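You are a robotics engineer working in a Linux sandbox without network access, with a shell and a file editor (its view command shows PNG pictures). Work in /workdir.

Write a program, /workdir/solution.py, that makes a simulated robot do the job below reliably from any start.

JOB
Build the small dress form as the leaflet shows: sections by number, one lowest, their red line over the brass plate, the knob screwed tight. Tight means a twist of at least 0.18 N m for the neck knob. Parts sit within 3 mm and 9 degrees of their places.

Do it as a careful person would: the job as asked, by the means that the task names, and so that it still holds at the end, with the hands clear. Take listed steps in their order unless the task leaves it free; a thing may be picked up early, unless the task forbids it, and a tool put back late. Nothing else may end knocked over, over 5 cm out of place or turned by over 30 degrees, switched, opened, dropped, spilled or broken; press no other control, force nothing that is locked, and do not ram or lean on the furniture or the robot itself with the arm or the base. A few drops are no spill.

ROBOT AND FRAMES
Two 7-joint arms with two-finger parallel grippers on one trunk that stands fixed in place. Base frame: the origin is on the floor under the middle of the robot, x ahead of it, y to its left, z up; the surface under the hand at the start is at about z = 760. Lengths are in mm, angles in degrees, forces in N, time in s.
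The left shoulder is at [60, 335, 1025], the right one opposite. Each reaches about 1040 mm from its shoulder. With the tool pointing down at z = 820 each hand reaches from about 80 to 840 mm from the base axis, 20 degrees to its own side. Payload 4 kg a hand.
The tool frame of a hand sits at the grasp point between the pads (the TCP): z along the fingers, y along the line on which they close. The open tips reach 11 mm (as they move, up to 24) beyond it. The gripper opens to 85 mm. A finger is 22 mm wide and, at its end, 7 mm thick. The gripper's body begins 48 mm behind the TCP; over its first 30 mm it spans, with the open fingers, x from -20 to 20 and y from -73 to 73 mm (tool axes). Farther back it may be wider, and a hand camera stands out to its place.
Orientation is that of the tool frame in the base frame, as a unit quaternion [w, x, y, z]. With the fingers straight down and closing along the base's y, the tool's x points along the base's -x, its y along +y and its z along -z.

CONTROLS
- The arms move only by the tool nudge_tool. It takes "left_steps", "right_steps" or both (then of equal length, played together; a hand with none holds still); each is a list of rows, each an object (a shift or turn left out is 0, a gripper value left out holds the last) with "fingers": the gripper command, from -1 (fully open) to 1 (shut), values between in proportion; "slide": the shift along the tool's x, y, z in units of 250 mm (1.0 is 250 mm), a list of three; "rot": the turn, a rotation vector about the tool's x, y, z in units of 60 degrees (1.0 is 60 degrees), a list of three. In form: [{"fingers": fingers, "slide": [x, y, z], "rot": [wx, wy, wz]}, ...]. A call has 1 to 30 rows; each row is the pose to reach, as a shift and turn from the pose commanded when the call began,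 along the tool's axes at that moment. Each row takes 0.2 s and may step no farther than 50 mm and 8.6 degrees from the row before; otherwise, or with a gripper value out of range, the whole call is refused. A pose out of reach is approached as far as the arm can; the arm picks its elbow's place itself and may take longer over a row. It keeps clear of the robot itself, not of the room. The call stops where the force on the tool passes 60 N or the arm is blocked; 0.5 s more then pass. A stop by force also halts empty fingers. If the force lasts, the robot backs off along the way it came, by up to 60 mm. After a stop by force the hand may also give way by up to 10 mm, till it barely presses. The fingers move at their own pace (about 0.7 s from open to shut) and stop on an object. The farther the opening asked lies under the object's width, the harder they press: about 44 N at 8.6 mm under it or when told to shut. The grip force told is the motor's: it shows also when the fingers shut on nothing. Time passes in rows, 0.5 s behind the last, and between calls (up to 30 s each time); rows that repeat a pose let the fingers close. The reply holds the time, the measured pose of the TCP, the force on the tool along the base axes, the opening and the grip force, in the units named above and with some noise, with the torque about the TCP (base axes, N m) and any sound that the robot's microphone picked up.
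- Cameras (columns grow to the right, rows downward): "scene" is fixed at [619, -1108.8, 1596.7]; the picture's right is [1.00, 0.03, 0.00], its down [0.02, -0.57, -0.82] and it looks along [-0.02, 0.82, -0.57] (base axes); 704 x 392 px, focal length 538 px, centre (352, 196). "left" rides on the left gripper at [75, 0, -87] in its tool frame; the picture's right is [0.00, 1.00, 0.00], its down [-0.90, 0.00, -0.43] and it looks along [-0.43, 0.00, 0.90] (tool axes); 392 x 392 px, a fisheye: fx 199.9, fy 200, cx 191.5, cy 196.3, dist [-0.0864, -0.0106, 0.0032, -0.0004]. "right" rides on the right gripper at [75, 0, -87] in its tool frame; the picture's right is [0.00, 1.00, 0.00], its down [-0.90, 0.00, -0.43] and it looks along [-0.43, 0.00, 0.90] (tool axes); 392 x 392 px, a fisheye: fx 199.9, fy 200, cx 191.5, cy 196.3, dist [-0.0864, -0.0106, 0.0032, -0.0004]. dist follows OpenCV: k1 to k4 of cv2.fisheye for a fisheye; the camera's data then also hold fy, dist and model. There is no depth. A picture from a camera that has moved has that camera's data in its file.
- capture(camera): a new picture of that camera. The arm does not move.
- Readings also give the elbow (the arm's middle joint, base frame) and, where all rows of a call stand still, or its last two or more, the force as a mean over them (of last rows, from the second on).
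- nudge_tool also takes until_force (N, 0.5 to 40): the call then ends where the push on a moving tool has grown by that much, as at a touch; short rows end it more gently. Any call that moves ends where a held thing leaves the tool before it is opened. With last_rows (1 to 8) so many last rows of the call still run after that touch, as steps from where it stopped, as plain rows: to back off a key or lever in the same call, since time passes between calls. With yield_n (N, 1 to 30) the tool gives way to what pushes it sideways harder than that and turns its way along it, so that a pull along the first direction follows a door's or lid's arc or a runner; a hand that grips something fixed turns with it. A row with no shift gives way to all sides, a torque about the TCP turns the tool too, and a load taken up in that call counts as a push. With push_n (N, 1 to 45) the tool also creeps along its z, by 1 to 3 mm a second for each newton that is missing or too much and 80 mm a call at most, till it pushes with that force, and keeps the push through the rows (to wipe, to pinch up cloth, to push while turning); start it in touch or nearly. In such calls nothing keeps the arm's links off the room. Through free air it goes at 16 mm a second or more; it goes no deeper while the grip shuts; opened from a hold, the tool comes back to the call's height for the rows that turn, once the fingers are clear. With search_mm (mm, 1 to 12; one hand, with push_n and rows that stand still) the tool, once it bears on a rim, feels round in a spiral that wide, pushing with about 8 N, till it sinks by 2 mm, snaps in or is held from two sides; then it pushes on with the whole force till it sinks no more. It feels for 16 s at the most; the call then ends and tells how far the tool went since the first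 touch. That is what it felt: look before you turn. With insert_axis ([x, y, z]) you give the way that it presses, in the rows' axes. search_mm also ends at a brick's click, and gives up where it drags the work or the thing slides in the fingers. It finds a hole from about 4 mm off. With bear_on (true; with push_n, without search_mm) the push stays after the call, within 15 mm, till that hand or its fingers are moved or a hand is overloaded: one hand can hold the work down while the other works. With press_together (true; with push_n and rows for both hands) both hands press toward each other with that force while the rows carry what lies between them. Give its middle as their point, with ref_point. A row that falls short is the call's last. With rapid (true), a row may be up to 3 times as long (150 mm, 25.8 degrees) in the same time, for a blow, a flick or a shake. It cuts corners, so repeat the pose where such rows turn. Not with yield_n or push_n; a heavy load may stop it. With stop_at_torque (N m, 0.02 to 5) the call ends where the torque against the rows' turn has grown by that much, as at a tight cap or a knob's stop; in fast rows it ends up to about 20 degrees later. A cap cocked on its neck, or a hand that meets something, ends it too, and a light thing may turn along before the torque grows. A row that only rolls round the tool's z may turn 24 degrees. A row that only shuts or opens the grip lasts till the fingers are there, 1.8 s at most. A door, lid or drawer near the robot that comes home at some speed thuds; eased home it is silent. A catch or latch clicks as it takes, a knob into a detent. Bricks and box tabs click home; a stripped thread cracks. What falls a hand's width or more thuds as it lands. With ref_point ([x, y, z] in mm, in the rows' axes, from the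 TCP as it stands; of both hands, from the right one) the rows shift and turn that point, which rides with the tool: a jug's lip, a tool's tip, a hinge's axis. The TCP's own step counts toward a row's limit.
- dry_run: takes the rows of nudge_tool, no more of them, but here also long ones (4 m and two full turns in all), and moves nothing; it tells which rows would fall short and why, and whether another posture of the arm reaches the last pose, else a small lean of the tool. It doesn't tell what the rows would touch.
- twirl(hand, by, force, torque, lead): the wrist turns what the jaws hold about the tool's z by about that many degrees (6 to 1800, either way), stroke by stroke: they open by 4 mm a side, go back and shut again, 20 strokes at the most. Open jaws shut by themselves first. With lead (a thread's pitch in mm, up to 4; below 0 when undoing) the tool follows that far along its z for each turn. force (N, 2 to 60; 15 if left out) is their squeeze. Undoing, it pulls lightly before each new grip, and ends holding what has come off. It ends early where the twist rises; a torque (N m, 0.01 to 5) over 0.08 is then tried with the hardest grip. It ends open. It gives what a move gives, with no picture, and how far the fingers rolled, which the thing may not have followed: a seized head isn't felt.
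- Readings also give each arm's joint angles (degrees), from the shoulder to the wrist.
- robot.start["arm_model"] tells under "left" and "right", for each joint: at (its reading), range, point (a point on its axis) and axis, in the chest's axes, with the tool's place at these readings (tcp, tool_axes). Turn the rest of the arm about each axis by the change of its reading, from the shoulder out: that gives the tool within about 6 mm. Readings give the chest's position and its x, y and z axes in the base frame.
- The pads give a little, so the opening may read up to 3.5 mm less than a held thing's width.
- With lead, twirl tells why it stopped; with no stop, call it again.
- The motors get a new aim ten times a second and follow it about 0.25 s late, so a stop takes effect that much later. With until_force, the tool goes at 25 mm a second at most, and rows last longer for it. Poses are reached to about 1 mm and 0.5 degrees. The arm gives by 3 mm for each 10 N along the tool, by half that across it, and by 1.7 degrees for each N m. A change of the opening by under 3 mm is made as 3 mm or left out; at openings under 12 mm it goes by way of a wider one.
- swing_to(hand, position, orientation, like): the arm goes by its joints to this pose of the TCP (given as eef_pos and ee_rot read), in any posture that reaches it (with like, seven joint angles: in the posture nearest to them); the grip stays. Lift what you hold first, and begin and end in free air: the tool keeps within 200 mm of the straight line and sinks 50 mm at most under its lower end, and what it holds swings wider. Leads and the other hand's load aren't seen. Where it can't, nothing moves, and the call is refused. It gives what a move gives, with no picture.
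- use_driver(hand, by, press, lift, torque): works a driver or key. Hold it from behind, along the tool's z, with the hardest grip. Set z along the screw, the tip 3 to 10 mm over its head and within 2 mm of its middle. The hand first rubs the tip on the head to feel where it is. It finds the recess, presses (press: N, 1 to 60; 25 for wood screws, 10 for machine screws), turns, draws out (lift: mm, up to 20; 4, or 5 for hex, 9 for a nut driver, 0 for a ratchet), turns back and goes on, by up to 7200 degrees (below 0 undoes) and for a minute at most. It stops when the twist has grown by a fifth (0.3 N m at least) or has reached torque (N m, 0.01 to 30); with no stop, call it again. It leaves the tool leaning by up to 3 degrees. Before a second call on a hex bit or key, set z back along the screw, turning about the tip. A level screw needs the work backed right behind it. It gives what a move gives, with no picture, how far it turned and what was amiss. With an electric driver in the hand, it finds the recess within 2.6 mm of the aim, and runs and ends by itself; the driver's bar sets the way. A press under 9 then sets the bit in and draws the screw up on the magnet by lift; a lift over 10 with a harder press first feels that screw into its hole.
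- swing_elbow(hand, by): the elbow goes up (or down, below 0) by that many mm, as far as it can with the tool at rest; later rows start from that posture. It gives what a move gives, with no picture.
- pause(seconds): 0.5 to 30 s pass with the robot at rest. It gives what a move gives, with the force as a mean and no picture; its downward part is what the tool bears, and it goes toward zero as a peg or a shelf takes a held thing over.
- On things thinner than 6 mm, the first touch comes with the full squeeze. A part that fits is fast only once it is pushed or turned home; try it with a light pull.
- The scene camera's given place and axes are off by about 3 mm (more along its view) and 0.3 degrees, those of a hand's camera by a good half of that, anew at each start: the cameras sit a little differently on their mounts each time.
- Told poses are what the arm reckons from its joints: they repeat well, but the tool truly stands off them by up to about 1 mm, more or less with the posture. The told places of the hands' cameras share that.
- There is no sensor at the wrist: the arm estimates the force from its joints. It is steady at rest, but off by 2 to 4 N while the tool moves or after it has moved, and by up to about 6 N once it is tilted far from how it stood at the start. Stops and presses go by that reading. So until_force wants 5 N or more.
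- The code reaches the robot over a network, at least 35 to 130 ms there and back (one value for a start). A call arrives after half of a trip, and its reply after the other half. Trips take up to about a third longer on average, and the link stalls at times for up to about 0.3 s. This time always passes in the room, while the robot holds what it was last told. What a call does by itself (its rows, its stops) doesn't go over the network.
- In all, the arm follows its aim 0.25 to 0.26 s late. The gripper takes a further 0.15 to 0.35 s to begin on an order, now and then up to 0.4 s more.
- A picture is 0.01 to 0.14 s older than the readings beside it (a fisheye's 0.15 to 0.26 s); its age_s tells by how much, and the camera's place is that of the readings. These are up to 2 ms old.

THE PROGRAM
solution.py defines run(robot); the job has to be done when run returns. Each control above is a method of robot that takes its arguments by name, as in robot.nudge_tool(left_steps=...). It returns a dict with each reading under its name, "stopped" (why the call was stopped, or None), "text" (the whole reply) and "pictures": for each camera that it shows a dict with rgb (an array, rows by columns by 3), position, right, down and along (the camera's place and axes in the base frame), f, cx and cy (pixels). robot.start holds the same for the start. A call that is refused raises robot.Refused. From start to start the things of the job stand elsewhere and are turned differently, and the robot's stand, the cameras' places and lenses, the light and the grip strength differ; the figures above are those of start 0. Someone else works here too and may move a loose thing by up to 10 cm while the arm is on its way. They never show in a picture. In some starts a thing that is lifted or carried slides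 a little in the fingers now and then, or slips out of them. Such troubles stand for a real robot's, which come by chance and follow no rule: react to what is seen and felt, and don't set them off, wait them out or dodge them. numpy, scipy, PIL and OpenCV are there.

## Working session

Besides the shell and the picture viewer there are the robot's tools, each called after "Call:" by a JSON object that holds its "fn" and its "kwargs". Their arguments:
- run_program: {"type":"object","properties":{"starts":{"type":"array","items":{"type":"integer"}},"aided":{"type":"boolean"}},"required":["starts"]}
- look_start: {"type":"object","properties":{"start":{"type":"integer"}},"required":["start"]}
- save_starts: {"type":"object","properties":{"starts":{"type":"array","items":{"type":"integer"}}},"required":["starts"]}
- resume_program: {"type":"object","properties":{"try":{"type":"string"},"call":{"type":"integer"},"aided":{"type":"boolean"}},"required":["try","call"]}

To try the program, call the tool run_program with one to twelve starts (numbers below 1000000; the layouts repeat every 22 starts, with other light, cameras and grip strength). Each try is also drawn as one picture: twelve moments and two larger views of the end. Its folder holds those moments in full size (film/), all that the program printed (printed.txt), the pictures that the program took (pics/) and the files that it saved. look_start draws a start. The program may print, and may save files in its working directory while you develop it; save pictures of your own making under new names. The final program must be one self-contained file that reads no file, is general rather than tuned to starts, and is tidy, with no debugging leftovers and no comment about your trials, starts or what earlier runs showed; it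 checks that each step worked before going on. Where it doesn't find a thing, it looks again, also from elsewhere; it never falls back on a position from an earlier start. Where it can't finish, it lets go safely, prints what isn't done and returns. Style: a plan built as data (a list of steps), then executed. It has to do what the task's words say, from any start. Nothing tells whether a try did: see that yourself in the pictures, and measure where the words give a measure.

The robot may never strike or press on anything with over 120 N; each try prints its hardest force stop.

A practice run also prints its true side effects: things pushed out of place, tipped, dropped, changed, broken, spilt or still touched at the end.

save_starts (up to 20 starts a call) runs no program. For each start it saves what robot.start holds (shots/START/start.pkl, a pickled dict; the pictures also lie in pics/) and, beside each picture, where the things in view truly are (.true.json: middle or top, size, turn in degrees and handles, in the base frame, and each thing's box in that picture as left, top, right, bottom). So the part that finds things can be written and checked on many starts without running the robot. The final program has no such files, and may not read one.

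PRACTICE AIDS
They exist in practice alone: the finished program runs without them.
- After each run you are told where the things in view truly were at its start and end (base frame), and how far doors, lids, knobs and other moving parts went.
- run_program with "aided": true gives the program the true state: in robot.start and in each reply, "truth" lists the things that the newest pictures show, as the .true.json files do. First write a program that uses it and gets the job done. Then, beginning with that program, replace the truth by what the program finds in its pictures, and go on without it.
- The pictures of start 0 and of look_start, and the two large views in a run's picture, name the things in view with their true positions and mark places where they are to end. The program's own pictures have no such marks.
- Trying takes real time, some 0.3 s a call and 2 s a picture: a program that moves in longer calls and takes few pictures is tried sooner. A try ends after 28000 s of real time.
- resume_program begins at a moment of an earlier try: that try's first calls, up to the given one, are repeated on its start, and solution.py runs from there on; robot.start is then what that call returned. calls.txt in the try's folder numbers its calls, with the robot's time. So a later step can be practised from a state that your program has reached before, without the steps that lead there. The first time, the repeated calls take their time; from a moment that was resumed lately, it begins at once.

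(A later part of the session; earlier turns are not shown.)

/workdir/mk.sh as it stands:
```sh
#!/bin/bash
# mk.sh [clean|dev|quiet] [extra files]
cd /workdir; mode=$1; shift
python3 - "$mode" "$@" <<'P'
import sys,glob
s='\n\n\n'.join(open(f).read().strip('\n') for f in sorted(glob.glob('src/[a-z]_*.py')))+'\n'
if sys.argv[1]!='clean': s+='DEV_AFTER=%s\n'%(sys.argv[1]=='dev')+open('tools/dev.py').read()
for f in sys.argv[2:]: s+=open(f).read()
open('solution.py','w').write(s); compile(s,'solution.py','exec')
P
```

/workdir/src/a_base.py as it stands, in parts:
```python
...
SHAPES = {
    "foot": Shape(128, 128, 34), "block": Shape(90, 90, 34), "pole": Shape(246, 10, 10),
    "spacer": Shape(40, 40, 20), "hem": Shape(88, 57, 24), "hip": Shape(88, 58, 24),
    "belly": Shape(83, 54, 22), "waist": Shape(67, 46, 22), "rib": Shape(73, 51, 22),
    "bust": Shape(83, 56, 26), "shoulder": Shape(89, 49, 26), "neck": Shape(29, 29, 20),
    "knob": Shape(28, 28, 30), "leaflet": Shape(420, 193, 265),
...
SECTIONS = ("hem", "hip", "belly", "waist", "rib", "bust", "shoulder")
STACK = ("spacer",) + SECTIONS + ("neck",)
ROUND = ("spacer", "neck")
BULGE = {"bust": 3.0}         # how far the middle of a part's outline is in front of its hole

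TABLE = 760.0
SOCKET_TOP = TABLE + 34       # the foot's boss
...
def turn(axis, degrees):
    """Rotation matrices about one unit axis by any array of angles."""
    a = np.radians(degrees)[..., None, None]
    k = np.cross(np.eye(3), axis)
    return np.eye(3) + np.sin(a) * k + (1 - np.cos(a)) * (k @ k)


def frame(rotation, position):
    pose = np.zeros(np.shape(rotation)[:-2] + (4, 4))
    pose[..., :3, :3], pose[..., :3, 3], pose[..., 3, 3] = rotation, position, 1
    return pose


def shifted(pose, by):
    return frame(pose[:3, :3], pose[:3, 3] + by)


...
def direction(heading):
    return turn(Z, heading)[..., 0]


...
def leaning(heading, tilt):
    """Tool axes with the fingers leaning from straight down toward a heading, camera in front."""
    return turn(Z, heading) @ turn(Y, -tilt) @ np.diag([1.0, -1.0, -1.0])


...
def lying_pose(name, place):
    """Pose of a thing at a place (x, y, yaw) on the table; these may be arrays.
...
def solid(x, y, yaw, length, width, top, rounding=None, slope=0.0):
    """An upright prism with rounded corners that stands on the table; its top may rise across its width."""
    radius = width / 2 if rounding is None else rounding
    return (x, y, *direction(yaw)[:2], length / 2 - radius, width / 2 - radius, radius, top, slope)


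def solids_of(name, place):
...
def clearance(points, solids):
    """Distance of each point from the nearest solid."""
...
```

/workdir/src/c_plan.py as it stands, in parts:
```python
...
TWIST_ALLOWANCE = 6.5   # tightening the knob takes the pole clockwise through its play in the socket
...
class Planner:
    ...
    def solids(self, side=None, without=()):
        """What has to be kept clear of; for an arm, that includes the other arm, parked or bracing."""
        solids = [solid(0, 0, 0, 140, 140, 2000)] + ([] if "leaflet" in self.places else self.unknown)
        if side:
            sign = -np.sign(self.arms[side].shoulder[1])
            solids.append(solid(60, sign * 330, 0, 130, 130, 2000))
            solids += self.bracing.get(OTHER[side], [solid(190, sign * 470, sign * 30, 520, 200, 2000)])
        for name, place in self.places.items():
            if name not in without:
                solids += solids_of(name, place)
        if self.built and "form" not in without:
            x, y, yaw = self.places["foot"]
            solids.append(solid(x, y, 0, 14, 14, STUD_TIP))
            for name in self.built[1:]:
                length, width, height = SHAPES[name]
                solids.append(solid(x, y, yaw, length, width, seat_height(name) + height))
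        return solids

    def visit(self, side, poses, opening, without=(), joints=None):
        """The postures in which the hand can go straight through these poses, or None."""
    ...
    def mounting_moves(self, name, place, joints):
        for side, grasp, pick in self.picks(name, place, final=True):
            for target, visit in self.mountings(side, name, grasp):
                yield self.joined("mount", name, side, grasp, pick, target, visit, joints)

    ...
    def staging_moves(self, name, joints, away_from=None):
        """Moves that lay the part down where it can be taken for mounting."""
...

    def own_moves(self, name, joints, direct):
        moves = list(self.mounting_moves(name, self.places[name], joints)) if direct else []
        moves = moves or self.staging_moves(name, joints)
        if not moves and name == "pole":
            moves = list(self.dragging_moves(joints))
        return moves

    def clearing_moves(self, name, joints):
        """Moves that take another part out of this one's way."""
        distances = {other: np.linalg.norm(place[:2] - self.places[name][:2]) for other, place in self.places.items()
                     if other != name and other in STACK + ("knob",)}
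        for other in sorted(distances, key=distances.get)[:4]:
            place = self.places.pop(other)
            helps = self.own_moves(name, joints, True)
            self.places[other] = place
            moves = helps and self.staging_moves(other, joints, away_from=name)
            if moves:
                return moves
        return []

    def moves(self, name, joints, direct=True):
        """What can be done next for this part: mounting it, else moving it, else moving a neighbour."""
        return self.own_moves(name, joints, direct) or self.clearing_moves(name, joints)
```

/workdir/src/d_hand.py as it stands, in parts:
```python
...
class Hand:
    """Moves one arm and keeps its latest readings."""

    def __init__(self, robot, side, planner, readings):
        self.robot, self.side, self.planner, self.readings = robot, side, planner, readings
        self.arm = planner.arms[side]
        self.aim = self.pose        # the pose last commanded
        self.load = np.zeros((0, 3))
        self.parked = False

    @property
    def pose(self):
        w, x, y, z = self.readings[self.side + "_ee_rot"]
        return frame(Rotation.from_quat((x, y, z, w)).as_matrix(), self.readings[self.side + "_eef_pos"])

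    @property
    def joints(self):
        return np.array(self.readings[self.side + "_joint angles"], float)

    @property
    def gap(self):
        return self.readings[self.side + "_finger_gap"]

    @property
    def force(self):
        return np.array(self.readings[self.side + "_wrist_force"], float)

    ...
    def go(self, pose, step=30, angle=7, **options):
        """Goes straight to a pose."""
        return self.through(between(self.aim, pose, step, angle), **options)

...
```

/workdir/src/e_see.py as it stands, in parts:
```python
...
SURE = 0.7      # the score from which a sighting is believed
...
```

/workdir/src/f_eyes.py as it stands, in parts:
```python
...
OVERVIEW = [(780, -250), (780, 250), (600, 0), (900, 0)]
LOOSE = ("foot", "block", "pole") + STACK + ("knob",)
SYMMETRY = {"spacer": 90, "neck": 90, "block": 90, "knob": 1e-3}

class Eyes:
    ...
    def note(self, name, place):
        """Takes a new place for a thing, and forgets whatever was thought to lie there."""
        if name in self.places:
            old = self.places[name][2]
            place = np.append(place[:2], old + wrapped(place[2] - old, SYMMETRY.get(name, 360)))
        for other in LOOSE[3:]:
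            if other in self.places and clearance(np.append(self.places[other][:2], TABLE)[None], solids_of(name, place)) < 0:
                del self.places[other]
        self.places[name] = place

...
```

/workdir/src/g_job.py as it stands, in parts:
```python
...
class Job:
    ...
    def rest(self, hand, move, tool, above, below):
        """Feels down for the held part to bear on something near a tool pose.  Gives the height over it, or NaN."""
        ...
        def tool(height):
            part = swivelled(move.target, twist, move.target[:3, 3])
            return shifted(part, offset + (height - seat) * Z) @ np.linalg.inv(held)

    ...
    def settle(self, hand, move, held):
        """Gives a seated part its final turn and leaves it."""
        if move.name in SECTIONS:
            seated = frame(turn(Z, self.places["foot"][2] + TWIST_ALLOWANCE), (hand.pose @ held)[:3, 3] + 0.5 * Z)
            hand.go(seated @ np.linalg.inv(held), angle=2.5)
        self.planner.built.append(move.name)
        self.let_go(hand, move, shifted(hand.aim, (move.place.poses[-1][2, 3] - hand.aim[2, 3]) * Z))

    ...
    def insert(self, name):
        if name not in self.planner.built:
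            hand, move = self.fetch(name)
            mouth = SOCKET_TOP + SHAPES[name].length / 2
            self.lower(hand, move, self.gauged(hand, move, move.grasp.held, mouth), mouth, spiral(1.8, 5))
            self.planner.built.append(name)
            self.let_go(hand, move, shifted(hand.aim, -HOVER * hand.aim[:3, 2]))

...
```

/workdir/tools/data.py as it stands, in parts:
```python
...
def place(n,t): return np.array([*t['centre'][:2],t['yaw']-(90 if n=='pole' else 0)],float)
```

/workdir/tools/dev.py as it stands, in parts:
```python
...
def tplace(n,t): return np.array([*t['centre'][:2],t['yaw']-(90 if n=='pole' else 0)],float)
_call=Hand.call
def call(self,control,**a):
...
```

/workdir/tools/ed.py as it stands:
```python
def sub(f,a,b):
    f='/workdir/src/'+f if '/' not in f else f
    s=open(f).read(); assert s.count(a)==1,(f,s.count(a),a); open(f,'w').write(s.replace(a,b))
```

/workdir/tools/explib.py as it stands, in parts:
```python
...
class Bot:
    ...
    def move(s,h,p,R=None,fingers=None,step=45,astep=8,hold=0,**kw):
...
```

```bash
cd /workdir && for r in 028 029 030 031 032; do echo == $r; cut -c1-260 runs/${r}_start2/printed.txt | tail -14; grep -o 'gap [0-9.]* [0-9.]* J' runs/${r}_start2/log.txt | awk '{print $3}' | sort -n | tail -1; done
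```

```text
== 028
off [-2. -0.] h 7.9 [-0.5 -0.3]
off [0. 0.] h 7.7 [ 0.2 -0.4]
TRUE [('knob', [583.0, -28.0, 1026.0], 64.0, 0), ('pole', [582.0, -28.0, 892.0], 149.0, 0)]
0 1026.0 -36.0 142.0 | 18 1020.0 -28.0 141.0 | 20 1019.0 133.0 142.0 | 21 1019.0 58.0 141.0 | 22 1019.0 58.0 141.0 | 23 1019.0 57.0 141.0 | 24 1019.0 57.0 141.0 | 26 1019.0 57.0 141.0 | 
DIFF [-8, 1, 9, -1, -6, 1, 2, 0, -1, -13, 0, -2, -2, -13, -13, -11, -2, -11, 0, -11, 4, 11, 7, 12, 0, 4, -8]
90 0.18 the twist at the wrist rose to the torque asked for 1019.0 60.0 145.0 stopped: the twist at the wrist rose to the torque asked for
90 0.25 None 1019.0 56.0 141.0 strokes: 2
-90 None None 1019.0 66.0 151.0 strokes: 3
150 0.05 the twist at the wrist rose to the torque asked for 1019.0 59.0 144.0 stopped: the twist at the wrist rose to the torque asked for
150 0.1 the twist at the wrist rose to the torque asked for 1019.0 59.0 144.0 stopped: the twist at the wrist rose to the torque asked for
150 0.14 the twist at the wrist rose to the torque asked for 1019.0 60.0 145.0 stopped: the twist at the wrist rose to the torque asked for
150 0.18 the twist at the wrist rose to the torque asked for 1019.0 61.0 146.0 stopped: the twist at the wrist rose to the torque asked for
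150 0.21 the twist at the wrist rose to the torque asked for 1019.0 60.0 145.0 stopped: the twist at the wrist rose to the torque asked for
150 0.3 None 1019.0 56.0 141.0 strokes: 2
23.5
== 029
True
-120 None None 1019.0 85.0 151.0 strokes: 3
-120 1.0 None 1019.0 -156.0 150.0 strokes: 2
23.6
== 030
Traceback (most recent call last):
  File "solution.py", line 1697, in run
    try: run1(robot)
         ~~~~^^^^^^^
  File "solution.py", line 1702, in run1
    job=resumed(robot,'029_start2',2); hand=job.hands['right']; v=hand.pose
  File "solution.py", line 1693, in resumed
    job.planner.known_table=[p[:2] for p in [l for l in L if len(l['places'])>12][0]['places'].values()]
                                            ~~~~~~~~~~~~~~~~~~~~~~~~~~~~~~~~~~~~~^^^
IndexError: list index out of range
== 031
100 0.06 15  rel 38.0 141.0 ['fingers rolled: 100.0', 'strokes: 2']
120 0.05 15 the twist at the wrist rose to the torque asked for rel -71.0 144.0 ['fingers rolled: 96.0', 'strokes: 3']
120 0.07 15 the twist at the wrist rose to the torque asked for rel -81.0 144.0 ['fingers rolled: 2.0', 'strokes: 2']
120 0.09 15 the twist at the wrist rose to the torque asked for rel -84.0 145.0 ['fingers rolled: 3.0', 'strokes: 2']
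120 0.12 15 the twist at the wrist rose to the torque asked for rel -84.0 146.0 ['fingers rolled: 2.0', 'strokes: 2']
120 0.15 15 the twist at the wrist rose to the torque asked for rel -83.0 144.0 ['fingers rolled: 9.0', 'strokes: 2']
120 0.18 15 the twist at the wrist rose to the torque asked for rel -84.0 144.0 ['fingers rolled: 9.0', 'strokes: 2']
120 0.18 15 the twist at the wrist rose to the torque asked for rel -84.0 144.0 ['fingers rolled: 9.0', 'strokes: 2']
120 0.2 15 the twist at the wrist rose to the torque asked for rel -84.0 144.0 ['fingers rolled: 50.0', 'strokes: 2']
120 0.22 15  rel -84.0 141.0 ['fingers rolled: 120.0', 'strokes: 2']
120 0.25 15  rel -85.0 141.0 ['fingers rolled: 120.0', 'strokes: 2']
120 0.4 15  rel -85.0 141.0 ['fingers rolled: 120.0', 'strokes: 2']
-120 None 60  rel -84.0 151.0 ['fingers rolled: -120.0', 'strokes: 3']
0.2
== 032
twirl 0.12 2.0 0.09h 0.11 56.0
twirl 0.15 3.0 0.09h 0.11 56.0
twirl 0.18 2.0 0.09h 0.11 58.0
manual 25 1.0 0.09h 0.11 56.0
manual 0 1.0 0.09h 0.11 57.0
manual 12 1.0 0.09h 0.11 57.0
manual 25 slow 1.0 0.09h 0.11 55.0
twirl .2 2.0 0.09h 0.11 55.0
23.5
```

```bash
cd /workdir && cp -r src /tmp/src_038 && cat tools/ed.py && ./mk.sh clean && awk 'length>120{print FILENAME":"FNR": "$0}' src/*.py; python3 -m pyflakes solution.py 2>&1 | head; python3 - <<'P'
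import re,ast
s=open('solution.py').read(); t=ast.parse(s)
names=set()
for n in ast.walk(t):
    if isinstance(n,(ast.FunctionDef,ast.ClassDef)): names.add(n.name)
for n in t.body:
    if isinstance(n,ast.Assign):
        for x in n.targets:
            for y in ast.walk(x):
                if isinstance(y,ast.Name): names.add(y.id)
print([n for n in names if len(re.findall(r'\b'+n+r'\b',s))<2])
P
grep -h SOUND runs/03[3-8]*/log.txt | cut -c1-150 | sort | uniq -c | sort -rn | head; for d in runs/03[3-8]*; do grep -o 'gap [0-9.]* [0-9.]* J' $d/log.txt | awk '{print $3}' | sort -n | tail -1; done | sort -n | tr '\n' ' '
```

```text
def sub(f,a,b):
    f='/workdir/src/'+f if '/' not in f else f
    s=open(f).read(); assert s.count(a)==1,(f,s.count(a),a); open(f,'w').write(s.replace(a,b))
src/c_plan.py:57:         self.unknown = [solid(1000, 0, 0, 850, 1800, TABLE + SHAPES["leaflet"].height, 5)]    # till the leaflet is found
src/c_plan.py:111:         gates = [last - 100 * direction(last_heading + angle) for angle in (0, -50, 50, -100, 100)] if rise[2] > 90 else []
src/c_plan.py:121:                     poses.append(frame(leaning(heading + done * angle, tilt + done * (last_tilt - tilt)), a + share * (b - a)))
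src/e_see.py:273:         if name not in found and score > SURE and weight > 0.17 and clearance(lying_pose(name, place)[None, :3, 3], taken) > 6:
src/f_eyes.py:5: CROSSWISE = [((520, -120), -110), ((520, -120), 110), ((520, 120), -110), ((520, 120), 110)]   # bring out a camera's error
src/f_eyes.py:87:             if other in self.places and clearance(np.append(self.places[other][:2], TABLE)[None], solids_of(name, place)) < 0:
src/g_job.py:60:         pick = self.planner.visit(hand.side, list(correction @ move.pick.poses), move.grasp.opening, [name], hand.joints)
src/g_job.py:225:         on_tip = np.nanmax([self.rest(hand, move, shifted(tool, side * tool[:3, 1]), 22, 2) for side in (6.5, -6.5)] + [0])
python3.13: No module named pyflakes
['run', 'torque']
      1 SOUND travel<thread ['heard: thud']
      1 SOUND travel<recover ['heard: thud']
22.4 22.5 22.5 22.6 24.3 24.5 24.7 27.2 29.6 30.7 31.4 31.5 32.4 32.5 33.4 34.5 35.3 36.5 37.6 38.4 39.7 40.5 40.6 42.3 42.5 43.4 43.5 43.5 43.6 44.4 44.5 44.6 
```

```bash
cd /workdir && python3 - <<'P'
import sys; sys.path.insert(0,'tools')
from ed import sub
sub('g_job.py','''        if move.name in SECTIONS:
            seated = frame(turn(Z, self.places["foot"][2] + TWIST_ALLOWANCE), (hand.pose @ held)[:3, 3] + 0.5 * Z)
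            hand.go(seated @ np.linalg.inv(held), angle=2.5)
''','''        seated = frame(turn(Z, TWIST_ALLOWANCE) @ move.target[:3, :3], (hand.pose @ held)[:3, 3] + 0.5 * Z)
        hand.go(seated @ np.linalg.inv(held), angle=2.5)
''')
sub('c_plan.py','''        self.unknown = [solid(1000, 0, 0, 850, 1800, TABLE + SHAPES["leaflet"].height, 5)]    # till the leaflet is found
''','')
sub('c_plan.py','''        solids = [solid(0, 0, 0, 140, 140, 2000)] + ([] if "leaflet" in self.places else self.unknown)
''','''        solids = [solid(0, 0, 0, 140, 140, 2000)]
        if "leaflet" not in self.places:    # it may then stand anywhere on the far side of the table
            solids.append(solid(1000, 0, 0, 850, 1800, TABLE + SHAPES["leaflet"].height, 5))
''')
sub('c_plan.py','''        gates = [last - 100 * direction(last_heading + angle) for angle in (0, -50, 50, -100, 100)] if rise[2] > 90 else []
''','''        gates = [last - 100 * direction(last_heading + angle) for angle in (0, -50, 50, -100, 100) if rise[2] > 90]
''')
sub('c_plan.py','''                    poses.append(frame(leaning(heading + done * angle, tilt + done * (last_tilt - tilt)), a + share * (b - a)))
''','''                    axes = leaning(heading + done * angle, tilt + done * (last_tilt - tilt))
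                    poses.append(frame(axes, a + share * (b - a)))
''')
sub('c_plan.py','''    def own_moves(self, name, joints, direct):
        moves = list(self.mounting_moves(name, self.places[name], joints)) if direct else []
        moves = moves or self.staging_moves(name, joints)
''','''    def own_moves(self, name, joints):
        moves = list(self.mounting_moves(name, self.places[name], joints)) or self.staging_moves(name, joints)
''')
sub('c_plan.py','self.own_moves(name, joints, True)','self.own_moves(name, joints)')
sub('c_plan.py','def moves(self, name, joints, direct=True):','def moves(self, name, joints):')
sub('c_plan.py','self.own_moves(name, joints, direct) or','self.own_moves(name, joints) or')
sub('e_see.py','''        if name not in found and score > SURE and weight > 0.17 and clearance(lying_pose(name, place)[None, :3, 3], taken) > 6:
''','''        vacant = clearance(np.array([[*place[:2], TABLE]]), taken) > 6
        if name not in found and score > SURE and weight > 0.17 and vacant:
''')
sub('f_eyes.py','''CROSSWISE = [((520, -120), -110), ((520, -120), 110), ((520, 120), -110), ((520, 120), 110)]   # bring out a camera's error
''','''CROSSWISE = list(product([(520, -120), (520, 120)], (-110, 110)))   # spots and turns that bring out a camera's error
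''')
sub('f_eyes.py','''        for other in LOOSE[3:]:
            if other in self.places and clearance(np.append(self.places[other][:2], TABLE)[None], solids_of(name, place)) < 0:
                del self.places[other]
''','''        solids = solids_of(name, place)
        for other in SMALL:
            if other in self.places and clearance(np.array([[*self.places[other][:2], TABLE]]), solids) < 0:
                del self.places[other]
''')
sub('f_eyes.py','LOOSE = ("foot", "block", "pole") + STACK + ("knob",)\n','')
sub('a_base.py','''ROUND = ("spacer", "neck")
''','''ROUND = ("spacer", "neck")
SMALL = STACK + ("knob",)
LOOSE = ("foot", "block", "pole") + SMALL
''')
sub('c_plan.py','other in STACK + ("knob",)}','other in SMALL}')
sub('g_job.py','''        pick = self.planner.visit(hand.side, list(correction @ move.pick.poses), move.grasp.opening, [name], hand.joints)
''','''        poses = list(correction @ move.pick.poses)
        pick = self.planner.visit(hand.side, poses, move.grasp.opening, [name], hand.joints)
''')
sub('g_job.py','''        on_tip = np.nanmax([self.rest(hand, move, shifted(tool, side * tool[:3, 1]), 22, 2) for side in (6.5, -6.5)] + [0])
''','''        beside = [self.rest(hand, move, shifted(tool, offset * tool[:3, 1]), 22, 2) for offset in (6.5, -6.5)]
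        on_tip = np.nanmax(beside + [0])
''')
sub('d_hand.py','''    @property
    def force(self):
        return np.array(self.readings[self.side + "_wrist_force"], float)

    @property
    def torque(self):
        return np.array(self.readings[self.side + "_ft_torque"], float)

''','')
s=open('tools/dev.py').read()
s=s.replace("_call=Hand.call","Hand.force=property(lambda s:np.array(s.readings[s.side+'_wrist_force'],float)); Hand.torque=property(lambda s:np.array(s.readings[s.side+'_ft_torque'],float))\n_call=Hand.call",1)
open('tools/dev.py','w').write(s)
P
grep -n '\.force\b' src/*.py; ./mk.sh clean; awk 'length>120' solution.py | wc -l; grep -nE 'open\(|pickle|truth|print\(' solution.py; cat tools/t2.py | head -30
```

```text
0
1724:                print(f"Trouble at '{step.action} {step.thing}': {trouble}.")
1733:            print("Not done:", ", ".join(f"{action} {thing}" for action, thing in PLAN[done:-1]))
1735:    print("The dress form is built.")
exec(open('tools/lib.py').read())
import os
from t1 import things
from data import NAMES
SV={s:T for s,L,T in surveys()}
def setup(s):
    st=pickle.load(open(f'shots/{s}/start.pkl','rb')); P=Planner(st); T=things(s)
    if s+22<40: T={**things(s+22),**T}
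    T={**{NAMES.get(k,k):t for k,t in T.items()},**SV.get(s,{})}
    for k,t in T.items():
        if k in SHAPES: P.places[k]=true_place(k,t)
    P.places.setdefault('leaflet',np.array([*(P.places['foot'][:2]+[235,300]),-63.]))
    P.known_table=[p[:2] for p in P.places.values()]
    return st,P
if __name__=='__main__':
  for s in map(int,sys.argv[1:]):
    st,P=setup(s); J={k:np.array([0,20,0,80,0,80,0.]) for k in SIDES}; out=[]
    for n in (('pole',)+STACK+('knob',))[:int(os.environ.get('N',11))]:
      for rep in range(5):
        t=time.time()
        m=min(P.moves(n,J),key=lambda m:m.cost,default=None)
        if not m: out.append(n+':NONE!!!'); break
        o=f'{m.name[:3]}:{m.kind[0].upper()}{m.side[0]}'
        del P.places[m.name]
        if m.kind!='drag':
            g=P.glide(m.side,m.pick.exit[0],m.pick.poses[-1],m.place.poses,np.concatenate([hand_points(SHAPES[m.name].width),placed(m.grasp.held,part_points(m.name))]))
            o+='!' if g is None else '' if g[len(g)//3,2,3]<900 else '^'
        else: o+=str(np.round([m.grasp.held[:3,3]@m.grasp.held[:3,2],lean_of(m.grasp.pose)[1],*m.target[:2,3],heading_of(m.target[:3,2])]))
        out.append(o+(f'({time.time()-t:.0f}s)' if time.time()-t>3 else ''))
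        if m.kind=='mount': break
```

Call:
{"fn": "run_program", "kwargs": {"starts": [110,111,113,117,118,120,122,123,124,125,126,127], "aided": false}}

```text
start 110: the program ran to its end; ended at 929 s after 419 calls; force stops 0; side effects: none; picture: runs/039_start110/film.png
truly, at the start (base frame, mm): form foot middle [727.0, 67.0, 777.0], turned -40.0 degrees; form pole middle [794.0, -288.0, 770.0], turned 45.0 degrees; hem spacer middle [587.0, -103.0, 770.0], turned -42.0 degrees; hem section middle [418.0, 301.0, 772.0], turned 43.0 degrees; hip section middle [717.0, -126.0, 772.0], turned -105.0 degrees; belly section middle [618.0, 186.0, 771.0], turned -33.0 degrees; waist section middle [626.0, -190.0, 771.0], turned -15.0 degrees; rib section middle [498.0, 150.0, 771.0], turned 43.0 degrees; bust section middle [564.0, 338.0, 773.0], turned -52.0 degrees; shoulder section middle [519.0, 265.0, 773.0], turned -51.0 degrees; form neck middle [533.0, -51.0, 770.0], turned -103.0 degrees; neck knob middle [850.0, -33.0, 775.0], turned -110.0 degrees; leaflet middle [843.0, 330.0, 893.0], turned -63.0 degrees
truly, at the end (base frame, mm): form foot middle [727.0, 70.0, 777.0], turned -42.0 degrees; form pole middle [727.0, 70.0, 892.0], turned 44.0 degrees; hem spacer middle [727.0, 70.0, 808.0], turned -42.0 degrees; hem section middle [727.0, 70.0, 830.0], turned -42.0 degrees; hip section middle [727.0, 70.0, 854.0], turned -44.0 degrees; belly section middle [727.0, 69.0, 877.0], turned -43.0 degrees; waist section middle [727.0, 70.0, 899.0], turned -43.0 degrees; rib section middle [727.0, 69.0, 921.0], turned -43.0 degrees; bust section middle [725.0, 67.0, 945.0], turned -46.0 degrees; shoulder section middle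 [727.0, 69.0, 971.0], turned -44.0 degrees; form neck middle [727.0, 69.0, 994.0], turned -45.0 degrees; neck knob middle [727.0, 70.0, 1019.0], turned -82.0 degrees
The dress form is built.

start 111: the program ran to its end; ended at 919 s after 449 calls; force stops 0; side effects: none; picture: runs/039_start111/film.png
truly, at the start (base frame, mm): form foot middle [685.0, 118.0, 777.0], turned 143.0 degrees; form pole middle [957.0, -102.0, 770.0], turned 32.0 degrees; hem spacer middle [717.0, -166.0, 770.0], turned -76.0 degrees; hem section middle [410.0, 245.0, 772.0], turned -57.0 degrees; hip section middle [601.0, -53.0, 772.0], turned -142.0 degrees; belly section middle [533.0, 198.0, 771.0], turned -71.0 degrees; waist section middle [575.0, -235.0, 771.0], turned 56.0 degrees; rib section middle [391.0, 114.0, 771.0], turned 16.0 degrees; bust section middle [535.0, 386.0, 773.0], turned -47.0 degrees; shoulder section middle [486.0, 317.0, 773.0], turned -59.0 degrees; form neck middle [430.0, 3.0, 770.0], turned -93.0 degrees; neck knob middle [744.0, -88.0, 775.0], turned -128.0 degrees; pole block middle [885.0, -151.0, 777.0], turned -61.0 degrees; leaflet middle [808.0, 366.0, 893.0], turned -63.0 degrees
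truly, at the end (base frame, mm): form foot middle [685.0, 118.0, 777.0], turned 143.0 degrees; form pole middle [685.0, 118.0, 892.0], turned 57.0 degrees; hem spacer middle [685.0, 118.0, 808.0], turned -28.0 degrees; hem section middle [685.0, 118.0, 830.0], turned 152.0 degrees; hip section middle [685.0, 118.0, 854.0], turned 150.0 degrees; belly section middle [685.0, 118.0, 877.0], turned 150.0 degrees; waist section middle [636.0, 83.0, 782.0], turned 175.0 degrees; rib section middle [391.0, 114.0, 771.0], turned 16.0 degrees; bust section middle [535.0, 386.0, 773.0], turned -47.0 degrees; shoulder section middle [486.0, 317.0, 773.0], turned -59.0 degrees; form neck middle [430.0, 3.0, 770.0], turned -93.0 degrees; neck knob middle [744.0, -88.0, 775.0], turned -128.0 degrees
Trouble at 'thread waist': the waist is not between the fingers.
Trouble at 'thread waist': the right hand did not arrive: stopped in row 18 (right hand): the held thing left the tool; the commanded pose is now the measured one.
Trouble at 'thread waist': the left hand did not arrive: stopped in row 17 (left hand): the held thing left the tool; the commanded pose is now the measured one.
Trouble at 'thread waist': the waist was not found.
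Trouble at 'thread waist': the waist is out of reach.
Trouble at 'thread waist': the waist was not found.
Trouble at 'thread waist': the waist was not found.
Trouble at 'thread waist': the waist was not found.
Not done: thread waist, thread rib, thread bust, thread shoulder, thread neck, screw knob

start 113: the program ran to its end; ended at 958 s after 415 calls; force stops 0; side effects: none; picture: runs/039_start113/film.png
truly, at the start (base frame, mm): form foot middle [528.0, -11.0, 777.0], turned -14.0 degrees; form pole middle [765.0, 25.0, 770.0], turned 23.0 degrees; hem spacer middle [934.0, -129.0, 770.0], turned -39.0 degrees; hem section middle [473.0, 204.0, 772.0], turned -72.0 degrees; hip section middle [605.0, -180.0, 772.0], turned -26.0 degrees; belly section middle [669.0, 206.0, 771.0], turned -65.0 degrees; waist section middle [672.0, -280.0, 771.0], turned -59.0 degrees; rib section middle [426.0, 101.0, 771.0], turned 13.0 degrees; bust section middle [475.0, 362.0, 773.0], turned 6.0 degrees; shoulder section middle [571.0, 152.0, 773.0], turned -52.0 degrees; form neck middle [793.0, -109.0, 770.0], turned 153.0 degrees; neck knob middle [732.0, -185.0, 775.0], turned -33.0 degrees; leaflet middle [843.0, 330.0, 893.0], turned -63.0 degrees; pole block middle [861.0, -232.0, 777.0], turned -63.0 degrees
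truly, at the end (base frame, mm): form foot middle [528.0, -11.0, 777.0], turned -14.0 degrees; hem spacer middle [528.0, -11.0, 808.0], turned -14.0 degrees; hem section middle [528.0, -11.0, 830.0], turned -14.0 degrees; hip section middle [528.0, -12.0, 854.0], turned -17.0 degrees; belly section middle [528.0, -11.0, 877.0], turned -16.0 degrees; waist section middle [528.0, -12.0, 899.0], turned -15.0 degrees; rib section middle [527.0, -12.0, 921.0], turned -16.0 degrees; bust section middle [527.0, -15.0, 945.0], turned -15.0 degrees; shoulder section middle [527.0, -12.0, 971.0], turned -16.0 degrees; form neck middle [527.0, -11.0, 994.0], turned 161.0 degrees; neck knob middle [528.0, -11.0, 1019.0], turned 35.0 degrees
The dress form is built.

start 117: the program ran to its end; ended at 1070 s after 451 calls; force stops 0; side effects: none; picture: runs/039_start117/film.png
truly, at the start (base frame, mm): form foot middle [585.0, -11.0, 777.0], turned 125.0 degrees; form pole middle [982.0, -114.0, 770.0], turned 99.0 degrees; hem spacer middle [951.0, 0.0, 770.0], turned -135.0 degrees; hem section middle [335.0, 192.0, 772.0], turned -90.0 degrees; hip section middle [586.0, -222.0, 772.0], turned -19.0 degrees; belly section middle [625.0, 184.0, 771.0], turned -66.0 degrees; waist section middle [675.0, -347.0, 771.0], turned -6.0 degrees; rib section middle [438.0, 52.0, 771.0], turned -59.0 degrees; bust section middle [542.0, 310.0, 773.0], turned -42.0 degrees; shoulder section middle [489.0, 201.0, 773.0], turned -64.0 degrees; form neck middle [737.0, -34.0, 770.0], turned 99.0 degrees; neck knob middle [709.0, -156.0, 775.0], turned 70.0 degrees; leaflet middle [808.0, 295.0, 893.0], turned -63.0 degrees
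truly, at the end (base frame, mm): form foot middle [585.0, -11.0, 777.0], turned 125.0 degrees; form pole middle [585.0, -11.0, 892.0], turned 30.0 degrees; hem spacer middle [585.0, -11.0, 808.0], turned -147.0 degrees; hem section middle [585.0, -11.0, 830.0], turned 123.0 degrees; hip section middle [585.0, -11.0, 854.0], turned 121.0 degrees; belly section middle [585.0, -11.0, 877.0], turned 122.0 degrees; waist section middle [585.0, -11.0, 899.0], turned 121.0 degrees; rib section middle [586.0, -11.0, 921.0], turned 121.0 degrees; bust section middle [588.0, -10.0, 945.0], turned 118.0 degrees; shoulder section middle [586.0, -11.0, 971.0], turned 120.0 degrees; form neck middle [585.0, -11.0, 994.0], turned 120.0 degrees; neck knob middle [585.0, -11.0, 1019.0], turned 120.0 degrees
Trouble at 'thread waist': the right arm was stopped: stopped (right hand): the held thing left the tool; the commanded pose is now the measured one.
The dress form is built.

start 118: the program ran to its end; ended at 871 s after 376 calls; force stops 0; side effects: none; picture: runs/039_start118/film.png
truly, at the start (base frame, mm): form foot middle [562.0, 121.0, 777.0], turned -22.0 degrees; form pole middle [601.0, -74.0, 770.0], turned -50.0 degrees; hem spacer middle [568.0, -224.0, 770.0], turned -168.0 degrees; hem section middle [364.0, 284.0, 772.0], turned 111.0 degrees; hip section middle [490.0, -56.0, 772.0], turned 75.0 degrees; belly section middle [608.0, 276.0, 771.0], turned -68.0 degrees; waist section middle [675.0, -169.0, 771.0], turned 173.0 degrees; rib section middle [402.0, 48.0, 771.0], turned -64.0 degrees; bust section middle [522.0, 395.0, 773.0], turned -58.0 degrees; shoulder section middle [491.0, 277.0, 773.0], turned -45.0 degrees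; form neck middle [846.0, 38.0, 770.0], turned -79.0 degrees; neck knob middle [621.0, -8.0, 775.0], turned -48.0 degrees; leaflet middle [808.0, 366.0, 893.0], turned -63.0 degrees
truly, at the end (base frame, mm): form foot middle [562.0, 121.0, 777.0], turned -23.0 degrees; form pole middle [562.0, 121.0, 892.0], turned -27.0 degrees; hem spacer middle [562.0, 121.0, 808.0], turned -115.0 degrees; hem section middle [562.0, 121.0, 830.0], turned -23.0 degrees; hip section middle [562.0, 121.0, 854.0], turned -26.0 degrees; belly section middle [562.0, 121.0, 877.0], turned -25.0 degrees; waist section middle [562.0, 121.0, 899.0], turned -24.0 degrees; rib section middle [562.0, 120.0, 921.0], turned -23.0 degrees; bust section middle [560.0, 118.0, 945.0], turned -26.0 degrees; shoulder section middle [562.0, 120.0, 971.0], turned -28.0 degrees; form neck middle [562.0, 121.0, 994.0], turned -28.0 degrees; neck knob middle [562.0, 121.0, 1019.0], turned -13.0 degrees
The dress form is built.

start 120: the program ran to its end; ended at 973 s after 417 calls; force stops 0; side effects: none; picture: runs/039_start120/film.png
truly, at the start (base frame, mm): form foot middle [689.0, 35.0, 777.0], turned -79.0 degrees; form pole middle [718.0, -149.0, 775.0], turned 139.0 degrees; hem spacer middle [493.0, 1.0, 770.0], turned 136.0 degrees; hem section middle [418.0, 275.0, 772.0], turned -70.0 degrees; hip section middle [552.0, -90.0, 772.0], turned -53.0 degrees; belly section middle [657.0, 221.0, 771.0], turned -68.0 degrees; waist section middle [607.0, -248.0, 771.0], turned -156.0 degrees; rib section middle [445.0, 124.0, 771.0], turned -171.0 degrees; bust section middle [573.0, 349.0, 773.0], turned -34.0 degrees; shoulder section middle [538.0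, 238.0, 773.0], turned -67.0 degrees; form neck middle [821.0, 79.0, 770.0], turned -88.0 degrees; neck knob middle [647.0, -111.0, 775.0], turned -140.0 degrees; leaflet middle [843.0, 330.0, 893.0], turned -63.0 degrees; pole block middle [768.0, -186.0, 777.0], turned -51.0 degrees
truly, at the end (base frame, mm): form foot middle [690.0, 37.0, 777.0], turned -78.0 degrees; form pole middle [690.0, 37.0, 892.0], turned 98.0 degrees; hem spacer middle [690.0, 37.0, 808.0], turned 103.0 degrees; hem section middle [690.0, 37.0, 830.0], turned -77.0 degrees; hip section middle [690.0, 37.0, 854.0], turned -78.0 degrees; belly section middle [690.0, 37.0, 877.0], turned -79.0 degrees; waist section middle [690.0, 37.0, 899.0], turned -78.0 degrees; rib section middle [689.0, 37.0, 921.0], turned -78.0 degrees; bust section middle [687.0, 36.0, 945.0], turned -80.0 degrees; shoulder section middle [689.0, 37.0, 971.0], turned -79.0 degrees; form neck middle [690.0, 37.0, 994.0], turned -82.0 degrees; neck knob middle [690.0, 37.0, 1019.0], turned -110.0 degrees
The dress form is built.

start 122: the program ran to its end; ended at 942 s after 378 calls; force stops 0; side effects: none; picture: runs/039_start122/film.png
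truly, at the start (base frame, mm): form foot middle [709.0, -31.0, 777.0], turned -48.0 degrees; form pole middle [651.0, -155.0, 770.0], turned 54.0 degrees; hem spacer middle [786.0, -116.0, 770.0], turned -20.0 degrees; hem section middle [337.0, 110.0, 772.0], turned 180.0 degrees; hip section middle [459.0, -224.0, 772.0], turned 126.0 degrees; belly section middle [595.0, 114.0, 771.0], turned -79.0 degrees; waist section middle [586.0, -309.0, 771.0], turned 156.0 degrees; rib section middle [386.0, 13.0, 771.0], turned 34.0 degrees; bust section middle [490.0, 273.0, 773.0], turned -53.0 degrees; shoulder section middle [462.0, 68.0, 773.0], turned -30.0 degrees; form neck middle [485.0, -105.0, 770.0], turned 17.0 degrees; neck knob middle [674.0, -212.0, 775.0], turned -29.0 degrees; pole block middle [790.0, -303.0, 777.0], turned -63.0 degrees; leaflet middle [773.0, 260.0, 893.0], turned -63.0 degrees
truly, at the end (base frame, mm): form foot middle [709.0, -32.0, 777.0], turned -48.0 degrees; form pole middle [709.0, -32.0, 892.0], turned 37.0 degrees; hem spacer middle [709.0, -32.0, 808.0], turned -48.0 degrees; hem section middle [709.0, -32.0, 830.0], turned -48.0 degrees; hip section middle [709.0, -32.0, 854.0], turned -51.0 degrees; belly section middle [709.0, -32.0, 877.0], turned -48.0 degrees; waist section middle [709.0, -32.0, 899.0], turned -50.0 degrees; rib section middle [708.0, -33.0, 921.0], turned -52.0 degrees; bust section middle [706.0, -34.0, 945.0], turned -52.0 degrees; shoulder section middle [709.0, -32.0, 971.0], turned -52.0 degrees; form neck middle [709.0, -32.0, 994.0], turned 37.0 degrees; neck knob middle [709.0, -32.0, 1019.0], turned 52.0 degrees
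The dress form is built.

start 123: the program ran to its end; ended at 576 s after 286 calls; force stops 0; side effects: none; picture: runs/039_start123/film.png
truly, at the start (base frame, mm): form foot middle [656.0, -148.0, 777.0], turned -66.0 degrees; form pole middle [809.0, -476.0, 770.0], turned -152.0 degrees; hem spacer middle [913.0, -200.0, 770.0], turned -165.0 degrees; hem section middle [408.0, 51.0, 772.0], turned 159.0 degrees; hip section middle [636.0, -342.0, 772.0], turned 38.0 degrees; belly section middle [660.0, 60.0, 771.0], turned -50.0 degrees; waist section middle [704.0, -519.0, 771.0], turned -170.0 degrees; rib section middle [466.0, -134.0, 771.0], turned -48.0 degrees; bust section middle [569.0, 163.0, 773.0], turned -69.0 degrees; shoulder section middle [515.0, -31.0, 773.0], turned 76.0 degrees; form neck middle [721.0, -6.0, 770.0], turned 7.0 degrees; neck knob middle [784.0, -216.0, 775.0], turned -83.0 degrees; leaflet middle [879.0, 154.0, 893.0], turned -63.0 degrees; pole block middle [896.0, -409.0, 777.0], turned -63.0 degrees
truly, at the end (base frame, mm): form foot middle [656.0, -148.0, 777.0], turned -66.0 degrees; form pole middle [784.0, -207.0, 770.0], turned -33.0 degrees; hem spacer middle [905.0, -191.0, 770.0], turned -160.0 degrees; hem section middle [408.0, 51.0, 772.0], turned 159.0 degrees; hip section middle [636.0, -342.0, 772.0], turned 38.0 degrees; belly section middle [660.0, 60.0, 771.0], turned -50.0 degrees; waist section middle [704.0, -519.0, 771.0], turned -170.0 degrees; rib section middle [466.0, -134.0, 771.0], turned -48.0 degrees; bust section middle [569.0, 163.0, 773.0], turned -69.0 degrees; shoulder section middle [515.0, -31.0, 773.0], turned 76.0 degrees; form neck middle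 [721.0, -6.0, 770.0], turned 7.0 degrees; neck knob middle [802.0, -228.0, 775.0], turned -82.0 degrees
Trouble at 'thread spacer': the foot is not where it was.
Trouble at 'thread spacer': the foot is not where it was.
Trouble at 'thread spacer': the foot is not where it was.
Trouble at 'thread spacer': the foot is not where it was.
Trouble at 'thread spacer': the foot is not where it was.
Trouble at 'thread spacer': the foot is not where it was.
Trouble at 'thread spacer': the foot is not where it was.
Trouble at 'thread spacer': the foot is not where it was.
Not done: thread spacer, thread hem, thread hip, thread belly, thread waist, thread rib, thread bust, thread shoulder, thread neck, screw knob

start 124: the program ran to its end; ended at 969 s after 425 calls; force stops 0; side effects: none; picture: runs/039_start124/film.png
truly, at the start (base frame, mm): form foot middle [672.0, 4.0, 777.0], turned -125.0 degrees; form pole middle [790.0, -45.0, 770.0], turned 118.0 degrees; hem spacer middle [872.0, -202.0, 770.0], turned -171.0 degrees; hem section middle [285.0, 180.0, 772.0], turned -145.0 degrees; hip section middle [557.0, -77.0, 772.0], turned 134.0 degrees; belly section middle [557.0, 184.0, 771.0], turned -62.0 degrees; waist section middle [683.0, -350.0, 771.0], turned -56.0 degrees; rib section middle [397.0, 110.0, 771.0], turned 120.0 degrees; bust section middle [482.0, 287.0, 773.0], turned -50.0 degrees; shoulder section middle [531.0, 61.0, 773.0], turned -95.0 degrees; form neck middle [473.0, -141.0, 770.0], turned -123.0 degrees; neck knob middle [651.0, -140.0, 775.0], turned -158.0 degrees; leaflet middle [773.0, 260.0, 893.0], turned -63.0 degrees; pole block middle [790.0, -303.0, 777.0], turned -63.0 degrees
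truly, at the end (base frame, mm): form foot middle [672.0, 3.0, 777.0], turned -125.0 degrees; form pole middle [672.0, 3.0, 892.0], turned 140.0 degrees; hem section middle [672.0, 3.0, 830.0], turned -125.0 degrees; hip section middle [672.0, 3.0, 854.0], turned -126.0 degrees; belly section middle [672.0, 3.0, 877.0], turned -126.0 degrees; waist section middle [672.0, 3.0, 899.0], turned -128.0 degrees; rib section middle [671.0, 4.0, 921.0], turned -128.0 degrees; bust section middle [670.0, 5.0, 945.0], turned -127.0 degrees; shoulder section middle [672.0, 4.0, 971.0], turned -127.0 degrees; form neck middle [672.0, 3.0, 994.0], turned -128.0 degrees; neck knob middle [672.0, 3.0, 1019.0], turned -153.0 degrees
The dress form is built.

start 125: the program ran to its end; ended at 1066 s after 459 calls; force stops 0; side effects: none; picture: runs/039_start125/film.png
truly, at the start (base frame, mm): form foot middle [661.0, -47.0, 777.0], turned 50.0 degrees; form pole middle [876.0, -187.0, 770.0], turned 97.0 degrees; hem spacer middle [572.0, -328.0, 770.0], turned 78.0 degrees; hem section middle [457.0, 119.0, 772.0], turned -84.0 degrees; hip section middle [527.0, -211.0, 772.0], turned 76.0 degrees; belly section middle [642.0, 118.0, 771.0], turned -43.0 degrees; waist section middle [746.0, -247.0, 771.0], turned -165.0 degrees; rib section middle [338.0, 174.0, 771.0], turned -39.0 degrees; bust section middle [520.0, 305.0, 773.0], turned -46.0 degrees; shoulder section middle [496.0, 215.0, 773.0], turned -60.0 degrees; form neck middle [799.0, -12.0, 770.0], turned 62.0 degrees; neck knob middle [474.0, -135.0, 775.0], turned 130.0 degrees; leaflet middle [808.0, 295.0, 893.0], turned -63.0 degrees
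truly, at the end (base frame, mm): form foot middle [662.0, -47.0, 777.0], turned 50.0 degrees; form pole middle [662.0, -47.0, 892.0], turned 46.0 degrees; hem section middle [662.0, -47.0, 830.0], turned 50.0 degrees; hip section middle [662.0, -47.0, 854.0], turned 49.0 degrees; belly section middle [662.0, -47.0, 877.0], turned 48.0 degrees; waist section middle [662.0, -47.0, 899.0], turned 47.0 degrees; rib section middle [662.0, -48.0, 921.0], turned 48.0 degrees; bust section middle [664.0, -50.0, 945.0], turned 47.0 degrees; shoulder section middle [662.0, -48.0, 971.0], turned 46.0 degrees; form neck middle [661.0, -47.0, 994.0], turned 45.0 degrees; neck knob middle [662.0, -47.0, 1019.0], turned 126.0 degrees
The dress form is built.

start 126: the program ran to its end; ended at 1055 s after 472 calls; force stops 0; side effects: none; picture: runs/039_start126/film.png
truly, at the start (base frame, mm): form foot middle [689.0, 31.0, 777.0], turned -63.0 degrees; form pole middle [639.0, -296.0, 770.0], turned 177.0 degrees; hem spacer middle [824.0, -7.0, 770.0], turned 165.0 degrees; hem section middle [469.0, 222.0, 772.0], turned -57.0 degrees; hip section middle [595.0, -154.0, 772.0], turned 70.0 degrees; belly section middle [679.0, 205.0, 771.0], turned -68.0 degrees; waist section middle [778.0, -310.0, 771.0], turned -115.0 degrees; rib section middle [542.0, 99.0, 771.0], turned -171.0 degrees; bust section middle [609.0, 315.0, 773.0], turned -54.0 degrees; shoulder section middle [567.0, 215.0, 773.0], turned -60.0 degrees; form neck middle [615.0, 144.0, 770.0], turned 129.0 degrees; neck knob middle [778.0, -144.0, 775.0], turned -162.0 degrees; leaflet middle [879.0, 295.0, 893.0], turned -63.0 degrees
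truly, at the end (base frame, mm): form foot middle [687.0, 33.0, 777.0], turned -65.0 degrees; form pole middle [687.0, 33.0, 892.0], turned 111.0 degrees; hem spacer middle [687.0, 33.0, 808.0], turned -155.0 degrees; hem section middle [687.0, 33.0, 830.0], turned -65.0 degrees; hip section middle [687.0, 33.0, 854.0], turned -65.0 degrees; belly section middle [687.0, 33.0, 877.0], turned -67.0 degrees; waist section middle [687.0, 33.0, 899.0], turned -66.0 degrees; rib section middle [686.0, 33.0, 921.0], turned -67.0 degrees; bust section middle [684.0, 32.0, 945.0], turned -65.0 degrees; shoulder section middle [687.0, 33.0, 971.0], turned -68.0 degrees; form neck middle [687.0, 33.0, 994.0], turned 111.0 degrees; neck knob middle [687.0, 33.0, 1019.0], turned -95.0 degrees
Trouble at 'thread belly': the belly is not between the fingers.
Trouble at 'thread rib': the rib does not go in.
Trouble at 'thread shoulder': the left hand did not arrive: stopped in row 5 (left hand): the held thing left the tool; the commanded pose is now the measured one.
The dress form is built.

start 127: the program ran to its end; ended at 884 s after 380 calls; force stops 0; side effects: none; picture: runs/039_start127/film.png
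truly, at the start (base frame, mm): form foot middle [680.0, 39.0, 777.0], turned 169.0 degrees; form pole middle [652.0, -157.0, 770.0], turned -15.0 degrees; hem spacer middle [528.0, 103.0, 770.0], turned 19.0 degrees; hem section middle [338.0, 277.0, 772.0], turned 153.0 degrees; hip section middle [516.0, -127.0, 772.0], turned 176.0 degrees; belly section middle [593.0, 241.0, 771.0], turned 135.0 degrees; waist section middle [576.0, -214.0, 771.0], turned -96.0 degrees; rib section middle [436.0, 63.0, 771.0], turned -168.0 degrees; bust section middle [428.0, 366.0, 773.0], turned -132.0 degrees; shoulder section middle [444.0, 216.0, 773.0], turned -24.0 degrees; form neck middle [581.0, -52.0, 770.0], turned 52.0 degrees; neck knob middle [636.0, -92.0, 775.0], turned 136.0 degrees; leaflet middle [808.0, 366.0, 893.0], turned -63.0 degrees
truly, at the end (base frame, mm): form foot middle [680.0, 38.0, 777.0], turned 171.0 degrees; form pole middle [680.0, 38.0, 892.0], turned 77.0 degrees; hem spacer middle [680.0, 38.0, 808.0], turned -9.0 degrees; hem section middle [680.0, 38.0, 830.0], turned 171.0 degrees; hip section middle [680.0, 38.0, 854.0], turned 171.0 degrees; belly section middle [680.0, 38.0, 877.0], turned 171.0 degrees; waist section middle [680.0, 39.0, 899.0], turned 169.0 degrees; rib section middle [680.0, 39.0, 921.0], turned 169.0 degrees; bust section middle [681.0, 41.0, 945.0], turned 168.0 degrees; shoulder section middle [680.0, 39.0, 971.0], turned 169.0 degrees; form neck middle [680.0, 38.0, 994.0], turned 78.0 degrees; neck knob middle [680.0, 38.0, 1019.0], turned -170.0 degrees
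The dress form is built.
```

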